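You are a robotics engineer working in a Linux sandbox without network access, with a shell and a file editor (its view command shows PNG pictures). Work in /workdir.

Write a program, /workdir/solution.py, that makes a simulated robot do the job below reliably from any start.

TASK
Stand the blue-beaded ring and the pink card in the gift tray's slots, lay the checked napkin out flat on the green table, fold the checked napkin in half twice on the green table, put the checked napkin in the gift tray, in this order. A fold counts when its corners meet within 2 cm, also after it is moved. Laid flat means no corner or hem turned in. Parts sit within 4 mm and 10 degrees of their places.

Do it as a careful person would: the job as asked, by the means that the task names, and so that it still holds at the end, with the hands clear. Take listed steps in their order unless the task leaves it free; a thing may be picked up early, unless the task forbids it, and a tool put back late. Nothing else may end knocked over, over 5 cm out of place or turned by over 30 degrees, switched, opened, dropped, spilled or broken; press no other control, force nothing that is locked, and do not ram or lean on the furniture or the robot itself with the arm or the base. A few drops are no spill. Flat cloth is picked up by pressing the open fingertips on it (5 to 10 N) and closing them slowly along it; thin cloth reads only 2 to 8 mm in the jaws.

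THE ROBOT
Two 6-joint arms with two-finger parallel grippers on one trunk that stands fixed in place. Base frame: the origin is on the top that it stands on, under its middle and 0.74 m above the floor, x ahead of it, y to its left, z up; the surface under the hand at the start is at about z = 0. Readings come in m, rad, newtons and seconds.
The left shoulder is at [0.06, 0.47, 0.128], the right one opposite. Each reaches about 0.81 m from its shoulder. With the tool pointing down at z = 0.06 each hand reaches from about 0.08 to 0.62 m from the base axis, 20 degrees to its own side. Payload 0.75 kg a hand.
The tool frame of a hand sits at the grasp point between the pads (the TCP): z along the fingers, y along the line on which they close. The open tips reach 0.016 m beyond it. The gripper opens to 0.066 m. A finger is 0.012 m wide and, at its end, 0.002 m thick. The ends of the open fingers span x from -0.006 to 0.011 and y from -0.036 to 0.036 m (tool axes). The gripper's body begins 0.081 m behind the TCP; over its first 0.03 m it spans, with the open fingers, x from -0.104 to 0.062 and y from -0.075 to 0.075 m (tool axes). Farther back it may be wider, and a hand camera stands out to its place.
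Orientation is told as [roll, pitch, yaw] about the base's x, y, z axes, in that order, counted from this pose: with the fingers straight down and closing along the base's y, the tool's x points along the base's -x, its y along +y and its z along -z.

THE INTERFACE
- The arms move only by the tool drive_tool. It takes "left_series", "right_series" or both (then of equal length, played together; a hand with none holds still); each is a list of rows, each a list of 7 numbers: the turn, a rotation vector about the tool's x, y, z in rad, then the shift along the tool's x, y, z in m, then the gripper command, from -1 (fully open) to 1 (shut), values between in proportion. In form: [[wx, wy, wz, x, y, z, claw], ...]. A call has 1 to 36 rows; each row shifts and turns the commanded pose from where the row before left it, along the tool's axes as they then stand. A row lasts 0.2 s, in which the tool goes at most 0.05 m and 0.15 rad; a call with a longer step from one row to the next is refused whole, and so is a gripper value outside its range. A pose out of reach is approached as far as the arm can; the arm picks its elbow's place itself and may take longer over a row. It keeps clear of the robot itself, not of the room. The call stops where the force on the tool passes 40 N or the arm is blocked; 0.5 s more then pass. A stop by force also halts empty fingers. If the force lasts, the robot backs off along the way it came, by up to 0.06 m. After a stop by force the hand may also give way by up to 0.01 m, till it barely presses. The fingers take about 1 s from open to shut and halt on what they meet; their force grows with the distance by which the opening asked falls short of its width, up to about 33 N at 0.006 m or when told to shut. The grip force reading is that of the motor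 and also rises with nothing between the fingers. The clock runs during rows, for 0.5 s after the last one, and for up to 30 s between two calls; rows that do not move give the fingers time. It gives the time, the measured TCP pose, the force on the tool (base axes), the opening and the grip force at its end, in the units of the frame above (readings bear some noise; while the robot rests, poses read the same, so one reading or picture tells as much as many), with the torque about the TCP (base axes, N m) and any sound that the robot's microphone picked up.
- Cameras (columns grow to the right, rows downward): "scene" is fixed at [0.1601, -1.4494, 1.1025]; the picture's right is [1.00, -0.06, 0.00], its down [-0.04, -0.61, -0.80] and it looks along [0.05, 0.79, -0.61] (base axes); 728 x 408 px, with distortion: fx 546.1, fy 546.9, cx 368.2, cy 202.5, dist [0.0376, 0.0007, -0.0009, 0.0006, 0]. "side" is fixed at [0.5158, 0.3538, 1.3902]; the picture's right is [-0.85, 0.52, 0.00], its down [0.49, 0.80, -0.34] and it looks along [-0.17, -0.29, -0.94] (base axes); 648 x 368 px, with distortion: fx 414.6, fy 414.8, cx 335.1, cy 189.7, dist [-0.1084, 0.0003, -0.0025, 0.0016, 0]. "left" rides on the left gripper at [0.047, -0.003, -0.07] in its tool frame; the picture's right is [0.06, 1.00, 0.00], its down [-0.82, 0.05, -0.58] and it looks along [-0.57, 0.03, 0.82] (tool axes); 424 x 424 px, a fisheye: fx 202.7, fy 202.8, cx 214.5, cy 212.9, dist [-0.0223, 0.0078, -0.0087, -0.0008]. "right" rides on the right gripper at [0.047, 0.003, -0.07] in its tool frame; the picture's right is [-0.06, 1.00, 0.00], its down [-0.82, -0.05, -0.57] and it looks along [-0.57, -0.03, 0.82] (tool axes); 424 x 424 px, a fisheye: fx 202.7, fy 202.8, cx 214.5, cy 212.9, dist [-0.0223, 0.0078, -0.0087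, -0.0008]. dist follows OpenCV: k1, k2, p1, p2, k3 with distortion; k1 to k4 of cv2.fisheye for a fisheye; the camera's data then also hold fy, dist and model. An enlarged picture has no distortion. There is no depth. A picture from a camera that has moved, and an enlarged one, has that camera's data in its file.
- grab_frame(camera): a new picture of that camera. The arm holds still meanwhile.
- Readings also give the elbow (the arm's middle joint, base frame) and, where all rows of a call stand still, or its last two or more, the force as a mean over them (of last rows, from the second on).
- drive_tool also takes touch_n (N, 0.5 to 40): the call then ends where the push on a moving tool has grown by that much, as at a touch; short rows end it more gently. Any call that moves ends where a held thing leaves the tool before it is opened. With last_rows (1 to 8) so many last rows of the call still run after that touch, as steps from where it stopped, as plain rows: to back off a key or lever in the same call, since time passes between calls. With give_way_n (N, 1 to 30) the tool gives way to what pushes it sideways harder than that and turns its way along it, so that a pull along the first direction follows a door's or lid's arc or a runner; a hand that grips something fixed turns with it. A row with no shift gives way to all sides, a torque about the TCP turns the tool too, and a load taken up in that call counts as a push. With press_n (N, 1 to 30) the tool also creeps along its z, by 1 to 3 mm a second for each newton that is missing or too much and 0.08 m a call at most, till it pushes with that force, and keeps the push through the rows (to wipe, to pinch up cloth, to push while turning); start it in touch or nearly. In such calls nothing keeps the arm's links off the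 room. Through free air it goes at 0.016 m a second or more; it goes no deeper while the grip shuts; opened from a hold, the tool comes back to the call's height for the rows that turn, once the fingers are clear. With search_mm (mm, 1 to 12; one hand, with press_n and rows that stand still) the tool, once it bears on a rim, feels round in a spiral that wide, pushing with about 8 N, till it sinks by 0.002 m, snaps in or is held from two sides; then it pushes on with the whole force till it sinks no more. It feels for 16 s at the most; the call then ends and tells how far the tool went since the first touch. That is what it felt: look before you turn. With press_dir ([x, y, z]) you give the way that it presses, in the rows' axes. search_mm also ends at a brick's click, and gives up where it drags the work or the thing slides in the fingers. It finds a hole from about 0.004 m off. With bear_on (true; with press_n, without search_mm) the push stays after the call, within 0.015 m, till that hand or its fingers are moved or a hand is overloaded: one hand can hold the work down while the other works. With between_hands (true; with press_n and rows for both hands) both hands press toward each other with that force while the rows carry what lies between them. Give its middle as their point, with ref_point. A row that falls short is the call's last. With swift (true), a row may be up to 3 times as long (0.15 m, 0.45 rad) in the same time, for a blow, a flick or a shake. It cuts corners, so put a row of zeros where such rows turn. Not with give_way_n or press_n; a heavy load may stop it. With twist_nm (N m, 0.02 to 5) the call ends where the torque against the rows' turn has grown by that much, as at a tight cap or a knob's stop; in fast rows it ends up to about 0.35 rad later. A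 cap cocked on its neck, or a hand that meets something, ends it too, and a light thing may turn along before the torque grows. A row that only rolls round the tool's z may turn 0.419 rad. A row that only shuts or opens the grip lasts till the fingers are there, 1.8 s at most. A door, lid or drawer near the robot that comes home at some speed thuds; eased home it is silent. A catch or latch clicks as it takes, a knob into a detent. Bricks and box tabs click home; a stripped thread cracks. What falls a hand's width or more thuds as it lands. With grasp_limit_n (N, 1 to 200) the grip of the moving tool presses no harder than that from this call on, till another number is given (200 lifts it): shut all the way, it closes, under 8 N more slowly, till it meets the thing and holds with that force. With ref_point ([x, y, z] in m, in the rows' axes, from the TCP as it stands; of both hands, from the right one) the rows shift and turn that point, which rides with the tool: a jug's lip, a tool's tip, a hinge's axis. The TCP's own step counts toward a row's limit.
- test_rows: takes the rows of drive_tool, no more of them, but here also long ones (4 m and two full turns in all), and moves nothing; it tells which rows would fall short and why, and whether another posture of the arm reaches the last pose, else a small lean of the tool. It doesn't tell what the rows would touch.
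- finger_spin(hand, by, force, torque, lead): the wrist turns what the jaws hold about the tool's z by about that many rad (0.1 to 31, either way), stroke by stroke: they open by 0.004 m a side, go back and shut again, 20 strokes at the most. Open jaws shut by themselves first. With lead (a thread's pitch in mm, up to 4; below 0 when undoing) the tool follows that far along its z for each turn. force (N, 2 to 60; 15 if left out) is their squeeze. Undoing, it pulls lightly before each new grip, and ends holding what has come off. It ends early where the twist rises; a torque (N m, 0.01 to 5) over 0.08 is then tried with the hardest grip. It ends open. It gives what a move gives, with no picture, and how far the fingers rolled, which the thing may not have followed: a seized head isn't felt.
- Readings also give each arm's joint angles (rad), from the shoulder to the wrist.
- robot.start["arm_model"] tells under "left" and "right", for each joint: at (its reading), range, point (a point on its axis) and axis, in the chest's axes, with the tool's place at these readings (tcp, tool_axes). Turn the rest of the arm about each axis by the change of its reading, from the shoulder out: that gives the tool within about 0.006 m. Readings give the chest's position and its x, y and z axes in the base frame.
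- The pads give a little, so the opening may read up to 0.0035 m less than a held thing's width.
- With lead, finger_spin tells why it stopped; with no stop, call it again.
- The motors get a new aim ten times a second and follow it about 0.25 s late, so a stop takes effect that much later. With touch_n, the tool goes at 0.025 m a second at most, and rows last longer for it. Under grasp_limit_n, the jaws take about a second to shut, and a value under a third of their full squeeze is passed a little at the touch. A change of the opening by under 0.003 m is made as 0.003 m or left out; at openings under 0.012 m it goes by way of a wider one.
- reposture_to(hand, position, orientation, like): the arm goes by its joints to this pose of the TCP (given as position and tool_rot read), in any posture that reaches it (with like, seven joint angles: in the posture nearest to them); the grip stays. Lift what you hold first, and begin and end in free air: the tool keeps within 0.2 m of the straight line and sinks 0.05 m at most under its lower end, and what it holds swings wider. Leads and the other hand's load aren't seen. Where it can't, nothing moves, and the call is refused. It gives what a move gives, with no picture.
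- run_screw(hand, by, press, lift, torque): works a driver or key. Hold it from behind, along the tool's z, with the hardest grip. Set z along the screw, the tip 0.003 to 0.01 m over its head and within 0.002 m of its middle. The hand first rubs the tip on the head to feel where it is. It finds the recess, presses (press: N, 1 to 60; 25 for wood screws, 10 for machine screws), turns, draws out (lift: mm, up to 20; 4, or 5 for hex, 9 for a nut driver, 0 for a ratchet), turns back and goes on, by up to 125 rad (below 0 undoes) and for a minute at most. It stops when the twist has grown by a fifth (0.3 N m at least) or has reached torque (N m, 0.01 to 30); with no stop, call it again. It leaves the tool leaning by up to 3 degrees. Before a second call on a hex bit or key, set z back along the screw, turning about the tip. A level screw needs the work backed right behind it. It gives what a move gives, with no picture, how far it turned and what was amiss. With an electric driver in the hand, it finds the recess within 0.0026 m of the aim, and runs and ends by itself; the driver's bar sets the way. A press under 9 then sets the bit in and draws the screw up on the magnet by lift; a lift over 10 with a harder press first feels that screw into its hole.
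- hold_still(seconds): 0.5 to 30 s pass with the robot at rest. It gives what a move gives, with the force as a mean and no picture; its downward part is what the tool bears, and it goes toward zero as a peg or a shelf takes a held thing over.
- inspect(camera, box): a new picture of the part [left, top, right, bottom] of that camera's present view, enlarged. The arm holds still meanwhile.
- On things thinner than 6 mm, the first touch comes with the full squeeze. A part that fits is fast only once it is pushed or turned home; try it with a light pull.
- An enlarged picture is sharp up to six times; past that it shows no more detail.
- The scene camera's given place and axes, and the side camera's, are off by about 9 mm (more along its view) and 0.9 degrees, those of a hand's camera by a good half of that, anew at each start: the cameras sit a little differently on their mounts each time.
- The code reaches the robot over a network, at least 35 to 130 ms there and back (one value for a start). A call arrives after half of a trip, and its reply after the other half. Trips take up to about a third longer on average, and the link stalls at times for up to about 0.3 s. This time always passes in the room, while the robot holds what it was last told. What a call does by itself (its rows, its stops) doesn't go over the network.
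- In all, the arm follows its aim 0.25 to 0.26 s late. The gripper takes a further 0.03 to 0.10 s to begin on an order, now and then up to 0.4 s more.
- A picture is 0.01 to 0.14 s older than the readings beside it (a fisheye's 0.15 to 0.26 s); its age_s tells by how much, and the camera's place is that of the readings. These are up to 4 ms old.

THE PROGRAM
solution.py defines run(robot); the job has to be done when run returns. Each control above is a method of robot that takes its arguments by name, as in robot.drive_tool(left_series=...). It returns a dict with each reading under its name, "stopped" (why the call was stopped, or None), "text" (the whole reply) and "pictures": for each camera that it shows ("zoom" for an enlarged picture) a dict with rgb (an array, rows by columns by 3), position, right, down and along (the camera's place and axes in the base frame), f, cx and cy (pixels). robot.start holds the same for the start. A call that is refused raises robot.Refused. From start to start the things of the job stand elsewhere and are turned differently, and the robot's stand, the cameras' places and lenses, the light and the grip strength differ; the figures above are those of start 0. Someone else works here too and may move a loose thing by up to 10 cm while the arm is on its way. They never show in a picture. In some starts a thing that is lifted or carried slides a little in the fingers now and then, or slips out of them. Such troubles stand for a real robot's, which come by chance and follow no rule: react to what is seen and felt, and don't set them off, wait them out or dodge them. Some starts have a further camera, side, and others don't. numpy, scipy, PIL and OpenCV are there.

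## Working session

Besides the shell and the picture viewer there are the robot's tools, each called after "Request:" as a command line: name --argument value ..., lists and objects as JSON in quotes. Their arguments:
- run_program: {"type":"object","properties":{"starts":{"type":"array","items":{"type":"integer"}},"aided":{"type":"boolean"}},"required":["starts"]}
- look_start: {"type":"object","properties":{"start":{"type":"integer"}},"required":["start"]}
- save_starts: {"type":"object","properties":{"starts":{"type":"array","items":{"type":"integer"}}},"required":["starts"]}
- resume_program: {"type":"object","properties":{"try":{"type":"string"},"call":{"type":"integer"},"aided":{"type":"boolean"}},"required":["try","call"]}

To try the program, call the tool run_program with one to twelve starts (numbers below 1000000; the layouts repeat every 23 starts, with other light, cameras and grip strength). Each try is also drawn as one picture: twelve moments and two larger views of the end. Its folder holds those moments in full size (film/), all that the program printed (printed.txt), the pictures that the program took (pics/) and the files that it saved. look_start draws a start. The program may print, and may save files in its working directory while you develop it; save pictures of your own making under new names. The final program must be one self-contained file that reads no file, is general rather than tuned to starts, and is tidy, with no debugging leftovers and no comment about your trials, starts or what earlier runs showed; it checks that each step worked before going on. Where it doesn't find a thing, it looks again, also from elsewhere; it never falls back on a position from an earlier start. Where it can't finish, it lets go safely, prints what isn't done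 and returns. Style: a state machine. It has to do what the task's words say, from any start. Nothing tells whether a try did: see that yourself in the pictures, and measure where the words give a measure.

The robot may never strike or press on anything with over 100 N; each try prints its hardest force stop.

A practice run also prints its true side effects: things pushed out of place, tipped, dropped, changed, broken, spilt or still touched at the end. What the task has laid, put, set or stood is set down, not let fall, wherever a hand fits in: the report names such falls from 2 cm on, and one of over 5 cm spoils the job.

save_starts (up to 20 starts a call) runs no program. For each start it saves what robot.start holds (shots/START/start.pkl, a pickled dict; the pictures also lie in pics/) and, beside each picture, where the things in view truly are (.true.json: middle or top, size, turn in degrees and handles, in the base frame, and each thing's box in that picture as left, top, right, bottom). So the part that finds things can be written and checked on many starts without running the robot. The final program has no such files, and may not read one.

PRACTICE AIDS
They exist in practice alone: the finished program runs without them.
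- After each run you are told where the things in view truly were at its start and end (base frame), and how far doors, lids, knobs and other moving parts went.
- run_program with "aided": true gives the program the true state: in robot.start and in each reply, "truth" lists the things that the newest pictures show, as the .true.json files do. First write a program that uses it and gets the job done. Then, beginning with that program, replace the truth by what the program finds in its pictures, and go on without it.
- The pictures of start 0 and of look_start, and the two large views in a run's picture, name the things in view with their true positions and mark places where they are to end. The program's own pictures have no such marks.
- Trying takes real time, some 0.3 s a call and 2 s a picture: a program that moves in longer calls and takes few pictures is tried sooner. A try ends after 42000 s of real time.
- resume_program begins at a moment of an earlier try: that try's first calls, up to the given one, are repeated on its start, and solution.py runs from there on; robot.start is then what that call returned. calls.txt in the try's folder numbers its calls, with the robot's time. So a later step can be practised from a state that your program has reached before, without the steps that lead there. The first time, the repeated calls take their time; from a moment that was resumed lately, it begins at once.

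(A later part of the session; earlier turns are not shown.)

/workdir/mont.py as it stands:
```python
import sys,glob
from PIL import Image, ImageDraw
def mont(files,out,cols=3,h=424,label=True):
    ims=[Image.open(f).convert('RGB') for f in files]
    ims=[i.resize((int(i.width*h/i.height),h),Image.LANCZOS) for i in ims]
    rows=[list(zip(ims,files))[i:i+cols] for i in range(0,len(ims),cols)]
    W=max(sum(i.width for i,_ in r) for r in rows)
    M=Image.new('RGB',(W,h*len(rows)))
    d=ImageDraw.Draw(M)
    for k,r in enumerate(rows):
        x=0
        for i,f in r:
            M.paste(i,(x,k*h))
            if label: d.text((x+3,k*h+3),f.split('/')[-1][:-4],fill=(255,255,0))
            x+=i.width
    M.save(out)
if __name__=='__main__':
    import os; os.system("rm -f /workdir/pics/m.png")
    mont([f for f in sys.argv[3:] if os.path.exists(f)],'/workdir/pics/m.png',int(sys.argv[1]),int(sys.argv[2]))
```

View /workdir/pics/m.png

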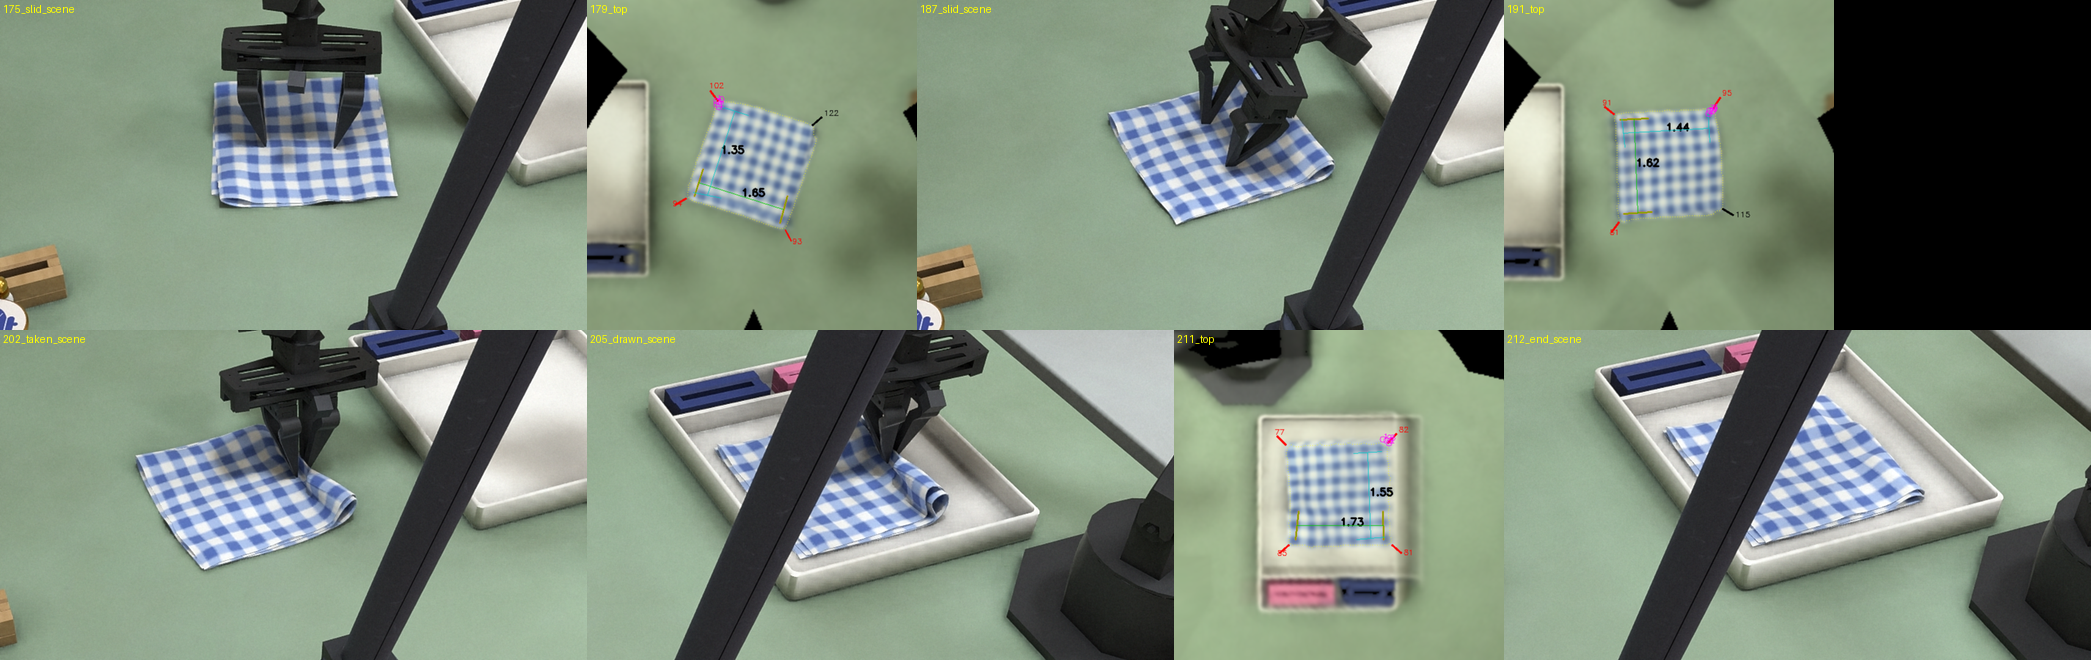

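```bash
cd /workdir; for s in 46 47 48 49 50 51 52 53 54 55 56 57; do echo "## $s"; awk '/== card/{p=1} /== stand_back|== inspect/{p=0} p' runs/062_start$s/out.txt | grep -v "fit l\|^ *at \|down" | grep "gripped\|hover\|slid\|home\|card:\|fit r card.*z\|slot" | cut -c1-150 | head -9; done; grep -n "CARD\|SLOT\|TRAY_PARTS" src/*.py | head -30
```

```text
## 46
 73 gripped 0.0303 lean 0
 87 gripped 0.0003 lean 4
 90 fit r slot [0.2 0.5 0. ] [ 0. -0.  0.] q1.00 | card [ 451 -439   67] y-90 t1
 94 hover [16.   0.9 32.8] [0.3 7.1 0.3] [-7. -1. -1.] | card [ 453 -459   63] y-90 t7
 96 slid [39.1  0.  21.4] [0.1 6.8 0. ] [-8. -3.  3.] | card [ 454 -436   52] y-90 t10
 100 home [43.7 -0.8 23.4] [-0.8 -0.5  0.5] [-5.  5. 22.] | card [ 454 -436   50] y-90 t12
card: the card did not go home in its slot
 107 fit r slot [-0.   1.5 -0.2] [-0.   0.   0.3] q1.00 | card [ 458 -434   66] y89 t7
 111 hover [20.8 -0.8 32.6] [-0.1  6.5  0.4] [ 5.  6. 10.] | card [ 454 -459   54] y90 t18
## 47
 128 gripped 0.0297 lean 5
 141 gripped 0.0003 lean 0
 144 fit r slot [-0.6  1.4  0. ] [0.  0.  0.1] q1.00 | card [ 456 -384   75] y-90 t0
 148 hover [16.7 -0.6 32.4] [-0.1  6.7 -0. ] [-6. -2.  0.] | card [ 455 -404   67] y-90 t7
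 150 slid [40.2 -1.8 21.4] [-0.2  6.9 -0.2] [-6. -5.  3.] | card [ 456 -381   56] y-90 t7
 155 home [41.2 -0.6 14.1] [-0.4 -0.2  0.6] [2. 1. 2.] | card [ 455 -384   43] y-89 t1
## 48
 70 gripped 0.0298 lean 4
card: stopped in row 6 (left hand): the held thing left the tool; the commanded pose is now the measured one
 88 gripped 0.03 lean 4
 102 gripped 0.0002 lean 4
 105 fit r slot [ 1.  -0.8 -0.7] [ 0.  -0.  -0.1] q1.00 | card [ 456 -389   70] y-90 t1
 109 hover [16.   0.4 31.8] [0.2 7.  0.5] [2. 0. 1.] | card [ 454 -409   64] y-90 t7
 111 slid [38.9 -0.3 20.7] [-0.2  7.2 -0.5] [-8. -5.  5.] | card [ 454 -386   53] y-91 t8
 115 home [44.8 -0.9 22.1] [-0.7 -0.5  0.1] [-0.  5. 25.] | card [ 455 -384   50] y-90 t12
card: the card did not go home in its slot
## 49
 73 gripped 0.0299 lean 17
 86 gripped 0.0003 lean 4
 89 fit r slot [-0.3 -0.4 -1.2] [ 0.   0.  -0.1] q1.00 | card [ 453 -393   78] y-90 t0
 92 hover [15.6 -0.5 32.4] [-0.1  6.9  0. ] [1. 0. 4.] | card [ 453 -410   69] y-90 t7
 94 slid [38.5  0.6 19.1] [ 0.2  7.3 -0.1] [-7. -3.  2.] | card [ 452 -387   55] y-90 t7
 99 home [39.5  1.2 11.7] [ 0.1 -0.   0.4] [2. 1. 4.] | card [ 452 -390   44] y-90 t0
## 50
 77 gripped 0.03 lean 9
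 91 gripped 0.0005 lean 4
 94 fit r slot [ 0.3 -0.3 -0.8] [ 0.   0.  -0.1] q1.00 | card [ 450 -442   77] y89 t0
 97 hover [15.8 -0.6 33.1] [-0.1  7.  -0. ] [ 1. -1.  2.] | card [ 454 -458   69] y89 t7
 99 slid [37.4  0.4 19.7] [0.1 7.2 0.1] [ 0. -2.  4.] | card [ 454 -437   55] y90 t7
 105 home [38.4  1.5 12. ] [ 0.1 -0.1  0.6] [ 2.  0. 13.] | card [ 453 -440   43] y90 t1
## 51
 77 gripped 0.0301 lean 0
 91 gripped 0.0003 lean 4
 94 fit r slot [-0.1  0.8 -0.4] [ 0.  -0.  -0.1] q0.96 | card [ 452 -391   69] y-90 t0
 97 hover [15.9 -1.  33.4] [-0.2  6.8 -0.2] [2. 1. 3.] | card [ 452 -410   62] y-90 t7
 99 slid [38.2 -1.1 21.5] [-0.2  6.9 -0.2] [-9. -7.  4.] | card [ 452 -388   51] y-90 t12
 103 home [44.1 -2.1 25.5] [-1.4 -0.6  0.2] [-6.  2. 24.] | card [ 453 -387   50] y-90 t12
card: the card did not go home in its slot
 110 fit r slot [-1.8 -1.1 -0.2] [0.  0.  0.7] q1.00 | card [ 449 -386   71] y89 t12
 113 hover [15.7 -0.9 32.6] [ 0.   7.  -0.3] [4. 0. 4.] | card [ 451 -409   62] y89 t5
## 52
 101 gripped 0.03 lean 17
 115 gripped 0.0003 lean 4
 118 fit r slot [-0.6 -1.  -1. ] [-0.  0. -0.] q1.00 | card [ 454 -391   67] y90 t2
 122 hover [12.6 -2.4 33.5] [-0.5  7.2 -0.7] [ 5. -4. 11.] | card [ 455 -414   61] y89 t1
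 124 slid [34.8 -4.4 32.9] [-1.8  7.5 -0.3] [ -8. -10.  18.] | card [ 456 -391   61] y90 t2
 128 home [42.4 -5.6 35.2] [-2.7 -0.7  0.5] [-1. -2. 34.] | card [ 458 -389   61] y90 t1
card: the card did not go home in its slot
 135 fit r slot [-1.6 -0.9 -0.3] [ 0.  0. -0.] q0.95 | card [ 451 -387   62] y90 t2
 139 hover [15.4  0.  35.4] [-0.1  7.   0.4] [-9. -2.  8.] | card [ 453 -411   56] y90 t10
## 53
 72 gripped 0.03 lean 13
 86 gripped 0.0003 lean 4
 89 fit r slot [-0.8 -0.7 -0.8] [-0.  0. -0.] q1.00 | card [ 452 -393   76] y90 t0
 92 hover [16.   0.2 32.7] [0.1 7.  0.2] [ 2. -1.  3.] | card [ 454 -410   68] y90 t7
 94 slid [40.1  0.6 19.8] [ 0.   7.  -0.3] [-7. -4.  1.] | card [ 453 -386   55] y90 t7
 99 home [40.7  0.5 12.5] [ 0.1 -0.2  0.2] [1. 3. 8.] | card [ 453 -390   43] y90 t0
## 54
 74 gripped 0.0297 lean 5
 89 gripped 0.0003 lean 4
 92 fit r slot [ 0.1  0.3 -0.3] [ 0.  -0.   0.2] q1.00 | card [ 452 -391   77] y-90 t0
 95 hover [16.6  0.1 33.9] [-0.1  6.7 -0.1] [-0.  1.  3.] | card [ 452 -408   70] y-90 t7
 97 slid [39.5 -0.4 19.2] [0.  7.4 0. ] [-8. -5.  1.] | card [ 453 -384   56] y-90 t7
 102 home [39.6  0.4 11.2] [ 0.  -0.1  0.3] [4. 2. 3.] | card [ 452 -389   43] y-90 t0
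## 55
 116 gripped 0.0299 lean 4
 130 gripped 0.0002 lean 4
 133 fit r slot [ 0.3  0.1 -1. ] [ 0.  -0.   0.1] q1.00 | card [ 449 -389   70] y-90 t0
 137 hover [16.6 -0.3 32.7] [-0.1  6.9  0.2] [-7. -2. -1.] | card [ 454 -408   62] y-90 t7
 139 slid [39.5 -0.5 21.7] [-0.1  6.9 -0.2] [-8. -5.  1.] | card [ 454 -386   51] y-91 t9
 143 home [40.1 -1.2 17.2] [-0.3  0.   0.3] [ 3.  1. 16.] | card [ 455 -388   43] y-90 t0
## 56
 75 gripped 0.03 lean 13
 89 gripped 0.0002 lean 4
 92 fit r slot [-0.1  1.2 -0.8] [-0.  0.  0.] q1.00 | card [ 452 -391   71] y90 t1
 96 hover [15.5  0.2 31.7] [0.  6.9 0. ] [-3.  0. -0.] | card [ 451 -410   62] y90 t6
 98 slid [38.2 -0.  21.8] [ 0.1  6.8 -0.2] [-6. -4.  1.] | card [ 451 -387   52] y90 t8
 102 home [39.4 -1.  17.8] [-0.4 -0.5  0. ] [-4.  2. 10.] | card [ 453 -390   43] y90 t0
## 57
 116 gripped 0.0299 lean 4
 130 gripped 0.0002 lean 4
 133 fit r slot [0.  1.8 0. ] [-0.   0.  -0.3] q0.87 | card [ 453 -392   78] y-90 t0
 136 hover [16.7 -0.5 32.7] [-0.1  6.8 -0.4] [ 1. -0.  3.] | card [ 450 -409   69] y-91 t7
 138 slid [38.2 -0.5 20.4] [0.1 7.1 0.1] [-6. -4.  1.] | card [ 450 -387   57] y-90 t7
 145 home [38.5  0.7 10.7] [-0.4 -0.   0.5] [-0.  2. 10.] | card [ 449 -391   43] y-90 t0
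src/f_things.py:11:CARD_SIZE = (0.078, 0.060)
src/f_things.py:12:CARD_FOOT, CARD_TOP = 0.008, 0.068                          # heights of its edges in the stand
src/f_things.py:177:        card = self.mean(self.share(is_card, CARD_TOP - 0.015), (0.07, 0.004))
src/f_things.py:236:    half, top = CARD_SIZE[0] / 2 * X, CARD_SIZE[1] * Z
src/f_things.py:286:TRAY_PARTS = {"bed": Box(-0.025 * X, 0.0, (0.24, 0.24), 0.005),
src/f_things.py:291:SLOTTED = {"ring": Box(0.1223 * X + 0.06 * Y, -np.pi / 2, (0.099, 0.037), 0.0305),
src/f_things.py:303:    return box_edges(SLOTTED[name], lambda picture: -tint(picture), inside, lambda picture: picture.light > 0, False)
src/h_parts.py:6:SLOT_LIP, SLOT_FLOOR = 0.025, 0.013
src/h_parts.py:47:         "card": Item("stand", STAND, CARD_TOP, wood_edges(STAND), STANDING,
src/h_parts.py:49:         "full stand": Item("stand", STAND, CARD_TOP, wood_edges(STAND), STANDING, STAND_GRASPS),
src/h_parts.py:173:        held = Pose(held.p * [1, 0, 1] + CARD_FOOT * up, np.array([np.cross(across, up), across, up]).T)
src/h_parts.py:434:    skip, tilt, dip = ["slots", "bed", ITEMS[arm.cargo.name].place], 0.12, SLOT_LIP - 0.005
src/h_parts.py:438:    body.follow({arm: [pose(-0.007, SLOT_LIP - 0.002, tilt), pose(0.0025, dip, tilt)]}, step=0.002, free=False, skip=skip)
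src/h_parts.py:442:    body.move({arm: pose(0.0, SLOT_FLOOR + 0.001, 0.0)}, step=0.002, free=False, skip=skip)
src/h_parts.py:445:    if compose(arm.pose, held).p[2] < (SLOT_FLOOR + SLOT_LIP) / 2:
src/h_parts.py:479:        body.room.boxes["card"] = Box(slot.p, bearing(slot.R[:, 0]), (FOOT, 0.01), SLOT_FLOOR + CARD_SIZE[1])
src/h_parts.py:485:    off = np.abs(middle.p - (SLOT_FLOOR + 0.034) * Z)
src/h_parts.py:495:    seen, agreeing = refine(picture, shifted(slot, SLOT_FLOOR * Z), card_edges, (0.005, 0.002, 0.005, 0.05, 0.08, 0.03))
src/h_parts.py:496:    LOG('fit', picture, 'card', seen, agreeing, shifted(slot, SLOT_FLOOR * Z))
src/h_parts.py:511:    arm.cargo = cargo_of("card", grasp, compose(inverse(arm.pose), shifted(seen, -CARD_FOOT * seen.R[:, 2])))
src/i_job.py:105:        seen = measure(body, self.right, "ring", shifted(slot, SLOT_FLOOR * Z), LOOSE)
src/i_job.py:244:        self.room.boxes.update({name: in_tray(tray, box) for name, box in TRAY_PARTS.items()})
src/i_job.py:250:        return frame_of(in_tray(self.tray, SLOTTED[name]))
```

```bash
cd /workdir; cat src/f_things.py | sed -n 1,215p
```

```text
from e_body import *

# ---------------------------------------------------------------------------- finding the rigid things

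RING = Box(np.zeros(3), 0.0, (0.088, 0.058), 0.076)
BLOCK = Box(np.zeros(3), 0.0, (0.099, 0.037), 0.030)        # the wooden one that belongs to the ring
STAND = Box(np.zeros(3), 0.0, (0.099, 0.031), 0.026)
MEDALLION = np.array([0.0251, 0.0269, 0.0641])              # half axes and height of its white face
KNOB = np.array([0.035, 0.0, 0.0694])                        # middle of a gold ball, beside the medallion
KNOB_RADIUS = 0.0066
CARD_SIZE = (0.078, 0.060)
CARD_FOOT, CARD_TOP = 0.008, 0.068                          # heights of its edges in the stand
STANDING = (0.01, 0.01, 0.002, 1e-4, 1e-4, 0.1)             # spread of shift and turn: of a thing on the table,
LOOSE = (0.005, 0.005, 0.005, 0.05, 0.08, 0.1)              # and of one that may be tilted
CELL = 0.002                                                # of maps that show the table from above


def in_sight(picture, points):
    """Which points lie in a picture and are hidden neither by its hand's fingers nor by its body."""
    hand, camera = picture.arm.pose_at(picture.q), picture.view_from_tool().p
    rays = unit((points - hand.p) @ hand.R - camera)
    free = picture.shows(picture.view().project(points)) & (rays[..., 2] > 0.35)
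    for mirror in (np.array([1, 1, 1]), np.array([1, -1, 1])):
        front, outer, back, inner = ((np.array(p) + Y * picture.width / 2) * mirror - camera for p in (
            [0.005, 0.001, 0.001], [0.018, 0.02, -0.041], [-0.005, 0.0, 0.0], [-0.02, 0.003, -0.046]))
        sides = unit([np.cross(outer, front), np.cross(front, back), np.cross(back, inner)]) * mirror[1]
        free &= (rays @ sides.T).max(-1) > 0.025
    return free


def sight_weight(picture, points):
    """How well a picture shows each point of a level grid."""
    view = picture.view()
    free = in_sight(picture, points) & (sample(picture.light, view.project(points)) > 0.25)
    distance = norm(points - view.p)
    return np.minimum(ndimage.distance_transform_edt(free) / 10, 1) ** 2 * (view.p[2] / distance) ** 4 / distance ** 2


def grid(centre, size, level):
    cells = np.moveaxis(np.indices((*(np.array(size) / CELL).astype(int), 1)), 0, -1)[:, :, 0]
    return at_height(np.asarray(centre[:2]) - np.asarray(size) / 2, level) + CELL * cells


def is_wood(picture):
    return (picture.red > 0.22) & (picture.red < 0.5) & (picture.blue < 0.0) & (picture.blue > -0.42)


def is_card(picture):
    return (picture.red > 0.26) & (picture.blue > 0.03) & (picture.light > 0.2)


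def is_gold(picture):
    return (picture.red > 0.2) & (picture.blue < -0.5) & (picture.light > 0.2)


def is_blue(picture):
    return (picture.red < 0.1) & (picture.blue > 0.45) & (picture.light > 0.3)


def is_white(picture):
    return (np.abs(picture.red - 0.2) < 0.12) & (np.abs(picture.blue - 0.19) < 0.14) & (picture.light > 0.3)


def is_glaze(picture):
    return (picture.red < 0.2) & (picture.blue > 0.4) & (picture.light > 0.06)


# The ring's beads: x, y, z and radius, and the colour of each.
BEADS = np.array([[sign * x, 0, z, radius] for sign in (1, -1) for x, z, radius in (
    (0.035, 0.0694, 0.0066), (0.035, 0.0507, 0.0092), (0.035, 0.0342, 0.0083), (0.035, 0.0154, 0.0041),
    (0.0345, 0.008, 0.0041), (0.028, 0.004, 0.0041), (0.02, 0.004, 0.0041), (0.012, 0.004, 0.0041),
    (0.004, 0.004, 0.0041))])
BEAD_COLOURS = ([is_gold, is_white, is_glaze] + [is_white] * 6) * 2
RIM = np.array([[0.0265 * np.cos(a), 0.0283 * np.sin(a), 0.0625] for a in np.arange(16) * np.pi / 8])


def fallen_ring_near(pictures, near):
    """The frame of the ring that lies near a point, and the share of its colours that are seen in place."""
    rng = np.random.default_rng(0)
    points = np.r_[BEADS[:, :3], RIM[::2]] - 0.045 * Z
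    colours = BEAD_COLOURS + [is_gold] * 8
    weights = np.r_[BEADS[:, 3] ** 2, [1.5e-5] * 8]
    turns = Rotation.from_euler("yxz", rng.uniform([-0.3, 0.6, 0], [0.3, 1.8, 2 * np.pi], (20000, 3)))
    places = at_height(near, 0.03) + rng.uniform(-1, 1, (20000, 3)) * [0.04, 0.04, 0.015]
    for spread in (0.008, 0.006, 0.004, 0.003, 0.002, 0.001):
        there = places[:, None] + points @ turns.as_matrix().transpose(0, 2, 1)
        score = 0
        for picture in pictures:
            view = picture.view()
            pixels = view.project(there)
            blur = 0.7 * view.focal[0] * max(spread, 0.002) / norm(near - view.p)
            for test in (is_gold, is_white, is_glaze):
                these = [colour is test for colour in colours]
                image = cv2.GaussianBlur(test(picture).astype(np.float32), (0, 0), blur)
                score = score + sample(image, pixels[:, these]) @ weights[these] / weights.sum() / len(pictures)
        order = np.argsort(-score)
        R = turns[order[0]].as_matrix()
        best = Pose(places[order[0]] - 0.045 * R[:, 2], R), score[order[0]]
        kept = np.repeat(order[:50], 60)
        places = places[kept] + rng.normal(0, 0.6 * spread, (3000, 3))
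        turns = Rotation.from_rotvec(rng.normal(0, 18 * spread, (3000, 3))) * turns[kept]
    return best


def spot_fallen_ring(pictures, room):
    """The fallen ring's frame, from where the newest pictures show gold; or None."""
    places = []
    for picture in pictures[-2:]:
        for blob in blobs(ndimage.binary_dilation(is_gold(picture), iterations=6), 200):
            place = picture.view().on_level(pixels_of(blob).mean(0), 0.04)
            if room.on_table(place) > 0.02 and all(norm(place - other) > 0.03 for other in places):
                places.append(place)
    for place in places[:4]:
        showing = sorted((picture for picture in pictures if in_sight(picture, place)),
                         key=lambda picture: norm(picture.view().p - place))[:3]
        if len(showing) > 1:
            frame, score = fallen_ring_near(showing, place)
            LOG('any ring', frame, score)
            if score > 0.35:
                return frame
    return None


def bead_edges(picture, camera):
    """Like ring_edges, the beads' silhouettes where no other part of the ring is before or behind them."""
    parts = np.r_[BEADS, np.c_[RIM * [0.72, 0.72, 1], [0.009] * 16], [[x, 0, 0.061, 0.008] for x in (0.035, -0.035)]]
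    pale = ndimage.gaussian_filter(picture.red + 0.5 * picture.blue, 1.0)
    tints = {is_white: pale / 0.17, is_glaze: picture.blue / 0.45, is_gold: picture.blue / -0.8}
    edges = []
    for k, (bead, colour) in enumerate(zip(BEADS, BEAD_COLOURS)):
        across = unit(np.cross(bead[:3] - camera, X))
        ball = round_outline(bead[:3], bead[3] * unit(np.cross(across, bead[:3] - camera)), bead[3] * across, 16)
        others = np.delete(parts, k, 0)
        apart = norm(np.cross(unit(ball.points - camera)[:, None], others[:, :3] - camera)) - others[:, 3]
        tint = np.clip(tints[colour], 0, 1)
        edges.append((Outline(*(part[apart.min(1) > 0.001] for part in ball)), -0.5 * tint, tint > 0.5, tint < 0.5))
    return edges


class Search:
    """Looks for shapes of known colours in a square of the table, as several pictures show it from above."""

    YAWS = np.arange(0, np.pi, np.pi / 36)

    def __init__(self, pictures, room, centre, side):
        self.pictures, self.points = pictures, grid(centre, (side, side), 0.0)
        self.free = room.on_table(self.points) > 0.015

    def share(self, test, level):
        """For each cell at a level, the share of the views in which it passes a colour test."""
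        points = self.points + level * Z
        weights = [sight_weight(picture, points) for picture in self.pictures]
        passed = [sample(test(picture) * 1.0, picture.view().project(points)) for picture in self.pictures]
        return (np.sum(np.multiply(weights, passed), 0) / (np.sum(weights, 0) + 0.1)).astype(np.float32)

    def mean(self, share, size, offset=0.0):
        """For each yaw and cell, the mean of a share in a rectangle so far along the yaw."""
        local = grid((0, 0), (61.01 * CELL,) * 2, 0.0) + [CELL / 2, CELL / 2, 0]
        kernels = [(np.abs((local @ rot(yaw * Z))[..., :2] - [offset, 0]) <= np.array(size) / 2).all(-1) for yaw in self.YAWS]
        return np.array([cv2.filter2D(share, -1, kernel / kernel.sum()) for kernel in kernels])

    def best(self, score, shape, least):
        k, i, j = np.unravel_index(np.argmax(score * self.free), score.shape)
        return shape._replace(centre=self.points[i, j], yaw=self.YAWS[k]) if score[k, i, j] > least else None

    def ring(self):
        gold, blue = self.share(is_gold, KNOB[2]), self.share(is_blue, MEDALLION[2])
        knobs = np.minimum(*(self.mean(gold, (0.009, 0.009), sign * KNOB[0]) for sign in (1, -1)))
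        return self.best(np.minimum(knobs, 1.5 * self.mean(blue, (0.026, 0.04))), RING, 0.35)

    def wooden(self, shape, test=is_wood):
        wood = self.share(test, shape.top - 0.004)
        return 2 * self.mean(wood, shape.size) - 1.2 * self.mean(wood, np.add(shape.size, 0.016))

    def stand(self):
        """The stand with the card in it."""
        card = self.mean(self.share(is_card, CARD_TOP - 0.015), (0.07, 0.004))
        wood = self.wooden(STAND, lambda picture: is_wood(picture) | is_card(picture))
        return self.best(np.minimum(wood, 3 * card) + 0.3 * card, STAND, 0.7)

    def empty(self, shape, others):
        """A wooden block that is none of the others."""
        score = self.wooden(shape)
        for other in others:
            score[:, box_distance(other, self.points) < 0.018] = 0
        return self.best(score, shape, 0.5)


def frame_of(box):
    return Pose(box.centre, rot(box.yaw * Z))


def placed(outline, frame):
    return Outline(frame.p + outline.points @ frame.R.T, outline.along @ frame.R.T, outline.outward @ frame.R.T)


def round_outline(centre, first, second, count, arc=2 * np.pi):
    """An arc of an ellipse with these half axes, with its middle at the first."""
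    angle = (np.arange(count)[:, None] + 0.5) / count * arc - arc / 2
    outward = np.cos(angle) * first + np.sin(angle) * second
    return Outline(centre + outward, unit(np.cos(angle) * second - np.sin(angle) * first), unit(outward))


def ring_edges(picture, camera):
    """Outlines in the ring's own frame, each with an image that rises across it and tests of both sides."""
    gold = is_gold(picture)
    face = round_outline(MEDALLION[2] * Z, MEDALLION[0] * X, MEDALLION[1] * Y, 60)
    edges = [(face, np.clip(-picture.blue, -0.15, 0.3), (np.abs(picture.blue - 0.1) < 0.2) & (picture.red > 0.08), None)]
    for knob in (KNOB, KNOB * [-1, 1, 1]):
        across = unit(np.cross(knob - camera, X))
        ball = round_outline(knob, KNOB_RADIUS * unit(np.cross(across, knob - camera)), KNOB_RADIUS * across, 28)
        edges.append((ball, np.maximum(picture.blue, -0.8), gold, ~gold))
    return edges
```

```bash
cd /workdir; sed -n 215,308p src/f_things.py; sed -n 60,198p src/b_arm.py; python mont.py 3 424 runs/062_start46/v/090_slot_right.png runs/062_start52/v/118_slot_right.png runs/062_start53/v/*_card_right.png
```

```text
def box_edges(box, image, inside, outside, feet):
    """Like ring_edges, the silhouette of a box; without feet, only its upper edges."""
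    def edges(picture, camera):
        corners, outlines = rectangle((0, 0), 0.0, box.size, box.top), []
        for k in range(4):
            outward = heading((k - 1) * np.pi / 2)
            drop = box.top * Z * ((camera - corners[k]) @ outward > 0.002)
            if feet or not drop.any():
                line = straight_outline(corners[k] - drop, corners[(k + 1) % 4] - drop, outward, 24 - 6 * (k % 2), 0.04)
                outlines.append(Outline(*(part[np.abs(line.points[:, 1]) > 0.006] for part in line)))
        return [(joined(outlines), image(picture), inside(picture), outside(picture))]
    return edges


def wood_edges(box):
    return box_edges(box, lambda picture: -picture.red, is_wood, lambda picture: picture.red < 0.1, True)


def card_edges(picture, camera):
    """Like ring_edges, the card's sides and top; its frame lies in the middle of its lower edge."""
    half, top = CARD_SIZE[0] / 2 * X, CARD_SIZE[1] * Z
    outline = joined([straight_outline(top - half, top + half, Z, 24, 0.04)]
                     + [straight_outline(top + side * half, 0.4 * top + side * half, side * X, 10) for side in (1, -1)])
    card = is_card(picture) & ~is_pink(picture)
    return [(outline, -cv2.GaussianBlur(card.astype(np.float32), (0, 0), 1.5), card, ~card)]


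def unhidden(picture, points, balls):
    """Which points a picture shows past the hand and past some balls, told in the hand's frame."""
    hand, camera = picture.arm.pose_at(picture.q), picture.view_from_tool().p
    local = (points - hand.p) @ hand.R
    between = (local[:, 2] < -0.008) & (np.abs(local[:, 1]) < picture.width / 2 + 0.004)
    past = norm(np.cross(unit(local - camera)[:, None], balls[:, :3] - camera)) > balls[:, 3]
    return (between | in_sight(picture, points)) & past.all(1)


def refine(picture, frame, edges_of, spread=STANDING, balls=Arm.NO_BALLS):
    """Fit a thing's frame to its edges in a picture, given the spread of its shift and turn.

    Returns the frame and the share of the edges in sight that agree with it."""
    view, spread = picture.view(), np.array(spread)
    pixel = norm(frame.p - view.p) / view.focal[0]

    def moved(x):
        return compose(frame, Pose(x[:3], rot(x[3:])))

    def misses(x):
        p, R = moved(x)
        return edge_misses(view, p + points @ R.T, edges) * pixel

    x = np.zeros(6)
    for reach in (0.009, 0.006, 0.003, 0.0015):
        parts, count = [], 0
        for outline, image, inside, outside in edges_of(picture, compose(inverse(moved(x)), Pose(view.p, view.R)).p):
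            found = find_edges(view, placed(outline, moved(x)), image, round(reach / pixel))
            clear = unhidden(picture, placed(outline, moved(x)).points, balls)
            count += clear.sum()
            clear &= (found.step > 0.08) & picture.shows(found.pixels)
            for test, sign in ((inside, -1), (outside, 1)):
                if test is not None:
                    clear &= sample(test * 1.0, found.pixels + sign * 5 * found.normals) > 0.5
            parts.append([part[clear] for part in (outline.points, *found)])
        points, *edges = map(np.concatenate, zip(*parts))
        edges = Edges(*edges)
        x = least_squares(lambda x: np.r_[tempered(misses(x), reach / 5) / 0.0004, x / spread], x, x_scale=spread).x
    refine.last = edges, misses(x)  # dev
    return moved(x), (np.abs(misses(x)) < 0.0007).sum() / max(count, 15)


# In the tray's frame: its parts, and its slotted blocks, each with its x toward the other.
TRAY_PARTS = {"bed": Box(-0.025 * X, 0.0, (0.24, 0.24), 0.005),
              "slots": Box(0.1225 * X, 0.0, (0.055, 0.25), 0.031),
              "near rim": Box(-0.1475 * X, 0.0, (0.005, 0.25), 0.031),
              "left rim": Box(0.1225 * Y, 0.0, (0.3, 0.005), 0.031),
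              "right rim": Box(-0.1225 * Y, 0.0, (0.3, 0.005), 0.031)}
SLOTTED = {"ring": Box(0.1223 * X + 0.06 * Y, -np.pi / 2, (0.099, 0.037), 0.0305),
           "card": Box(0.1223 * X - 0.06 * Y, np.pi / 2, (0.099, 0.031), 0.0305)}


def slot_edges(name):
    def tint(picture):
        red, green, blue = np.moveaxis(picture.rgb, -1, 0)
        return 3 * (blue - red) if name == "ring" else red - 1.2 * green

    def inside(picture):
        return is_navy(picture) if name == "ring" else (picture.red > 0.5) & (picture.blue > 0.25)

    return box_edges(SLOTTED[name], lambda picture: -tint(picture), inside, lambda picture: picture.light > 0, False)


def in_tray(tray, box):
    """A box that is told in the tray's frame, in the base frame."""
    return box._replace(centre=at_height(tray, 0) + rot(tray[2] * Z) @ box.centre, yaw=box.yaw + tray[2])
            points[j], axes[j] = R @ self.points[j] + t, R @ self.axes[j]
            R = R @ rot(self.axes[j] * (q[j] - self.zero[j]))
            t = points[j] - R @ self.points[j]
        return Pose(R @ self.tool.p + t, R @ self.tool.R), points, axes

    def invert(self, pose, seed):
        """Joint angles next to the seed that come nearest to a pose, and by how much they miss it."""
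        q = np.array(seed, float)
        for _ in range(25):
            (p, R), points, axes = self.chain(q)
            miss = np.r_[pose.p - p, 0.2 * rotvec(pose.R @ R.T)]
            if norm(miss) < 1e-6:
                break
            J = np.r_[np.cross(axes, p - points).T, 0.2 * axes.T]
            step = np.linalg.solve(J.T @ J + 1e-6 * np.eye(6), J.T @ miss)
            q += step * min(1.0, 0.5 / np.abs(step).max())
        return q, norm(miss)

    def joints_of(self, reading, seed):
        q, miss = self.invert(reading, seed)
        return q if miss < 1e-4 and np.abs(q - seed).max() < 0.005 else np.array(seed)

    def pose_at(self, q, errors=None):
        """Where the tool truly is when the joints read q."""
        e = self.errors if errors is None else errors
        p, R = self.chain(q + e[:6])[0]
        tilt = rot([e[9], e[10], 0.0])
        return Pose(self.shoulder + tilt @ (p - self.shoulder) + e[6:9], tilt @ R)

    def mount_with(self, errors):
        return Pose(self.mount.p + errors[11:14], rot(errors[14:17]) @ self.mount.R)

    def camera_at(self, q, errors=None):
        e = self.errors if errors is None else errors
        return compose(self.pose_at(q, e), self.mount_with(e))

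    @property
    def parked(self):
        """Joint angles at which the arm is out of the other one's way."""
        return self.solve(self.upright(np.array([0.34, 0.44 * self.side, 0.24]), -0.5 * self.side))

    @property
    def load(self):
        """Balls round the cargo."""
        return self.cargo.balls if self.cargo else self.NO_BALLS

    @property
    def pose(self):
        return self.pose_at(self.q)

    @property
    def aim(self):
        return self.pose_at(self.goal)

    def balls(self, q):
        """Centres and radii of balls that enclose the arm, its fingers and its load."""
        (p, R), points, axes = self.chain(q + self.errors[:6])
        shoulder, elbow, wrist = points[[1, 2, 4]]
        knee = elbow + 0.06 * np.sign(self.axes[1] @ np.cross(self.tool.p - self.shoulder, Z)) * unit(
            np.cross(axes[1], elbow - shoulder))
        finger = self.FINGER + [0, self.width / 2, 0, 0]
        hand = np.r_[self.HAND, finger, finger * [1, -1, 1, 1], self.load]
        centres = np.r_[np.linspace(shoulder, knee, 5)[1:], np.linspace(elbow, wrist, 6), p + hand[:, :3] @ R.T]
        return centres, np.r_[[0.045] * 10, hand[:, 3]]

    def posture_for(self, pose):
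        """A first guess of the joint angles: elbow up, forearm unrolled, wrist bent down."""
        out = pose.p - 0.216 * pose.R[:, 2] - self.shoulder
        sense = self.axes[0, 2]
        q = np.array([sense * bearing(out), 0.0, 1.5, 0.0, 1.5, 0.0])
        R = self.chain(q)[0].R
        swing = np.cross(R[:, 2], pose.R[:, 2])
        R = rot(unit(swing) * np.arctan2(norm(swing), R[:, 2] @ pose.R[:, 2])) @ R
        q[5] = np.sign(self.axes[5] @ self.tool.R[:, 2]) * rotvec(R.T @ pose.R)[2]
        return q

    def solve(self, pose, seed=None):
        """The joint readings at which the tool truly has this pose, or None if it can't."""
        e = self.errors
        untilt = rot([-e[9], -e[10], 0.0])
        ideal = Pose(self.shoulder + untilt @ (pose.p - self.shoulder - e[6:9]), untilt @ pose.R)
        q, miss = self.invert(ideal, self.posture_for(ideal) if seed is None else seed + e[:6])
        q -= e[:6]
        if seed is None:
            q[5] = wrap(q[5])
        return q if miss < 1e-4 and self.margin(q) > 0 else None

    def upright(self, tip, yaw, least=0.0):
        """The pose at a point that leans outward no more than the arm needs to reach it."""
        upper, fore, hand = norm(np.diff([self.shoulder, self.points[2], self.points[4], self.tool.p], axis=0))
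        out, leans = tip - self.shoulder, np.arange(least, 1.75, 0.02)
        far, high = norm(out[:2]) - hand * np.sin(leans), out[2] + hand * np.cos(leans)
        span = np.hypot(far, high)
        dip = np.arccos(np.clip((span ** 2 + fore ** 2 - upper ** 2) / (2 * span * fore), -1, 1))
        bend = np.pi / 2 - leans + np.arctan2(high, far) - dip
        strain = np.maximum(span - upper - fore + 0.036, 0) * 30 + np.maximum(bend - self.limits[4, 1] + 0.2, 0)
        return Pose(np.asarray(tip, float), attitude(yaw, leans[np.argmin(strain + 0.3 * leans)], bearing(out)))

    def margin(self, q):
        """How far a posture is from the joints' ends, a straight elbow, a straight wrist and the arm's base."""
        ends = min((q - self.limits[:, 0]).min(), (self.limits[:, 1] - q).min()) - 0.05
        p, R = self.chain(q)[0]
        base = drum_distance(self.shoulder, self.DRUM, p + self.ENVELOPE[:, :3] @ R.T) - self.ENVELOPE[:, 3]
        return min(ends, q[2] - 0.4, q[4] - 0.2, 20 * (base.min() - self.berth))

    def lead(self, q):
        """By how much the joints' command has to lead them against sag and friction, and to push."""
        (p, _), points, axes = self.chain(q)
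        reach = norm((points[4] - self.shoulder)[:2])
        sag = np.array([0.0, -0.05 * reach, -0.0045, 0.0, -0.0015, 0.0])
        friction = np.array([0.0033, 0.009 + 0.018 * reach, 0.006, 0.0025, 0.003, 0.005])
        return self.bias + sag + self.way * friction + np.cross(axes, p - points) @ self.push / self.STIFFNESS

    def learn(self):
        """At rest in free air: take up a part of what the joints that moved fell short of their goal."""
        short = 0.6 * np.clip(self.goal - self.q, -0.02, 0.02) * (np.abs(self.way) == 1)
        self.bias, self.goal = self.bias + short, self.goal - short

    def order(self, q, width):
        """The pose to command next, so that the joints go to q, and the gripper's value for this width."""
        self.way = np.clip(self.way + (q - self.goal) / 0.001, -1, 1)
        self.goal, self.width = q, width
        self.command = self.chain(q + self.lead(q))[0]
        return self.command, np.clip(1 - 2 * width / OPEN, -1, 1)


def drive_row(old, new, claw):
    shift, turn = compose(inverse(old), new)
    return [float(v) for v in np.r_[rotvec(turn), shift + TIP - turn @ TIP, claw]]


def rows_between(a, b, step, turn):
    """How many rows it takes from one pose to another."""
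    return int(max(1, np.ceil(norm(b.p - a.p) / step), np.ceil(norm(rotvec(b.R @ a.R.T)) / turn)))


def camera_pose(data):
    axes = np.array([data["right"], data["down"], data["along"]], float)
    return Pose(np.array(data["position"], float), nearest_rotation(axes.T))
```

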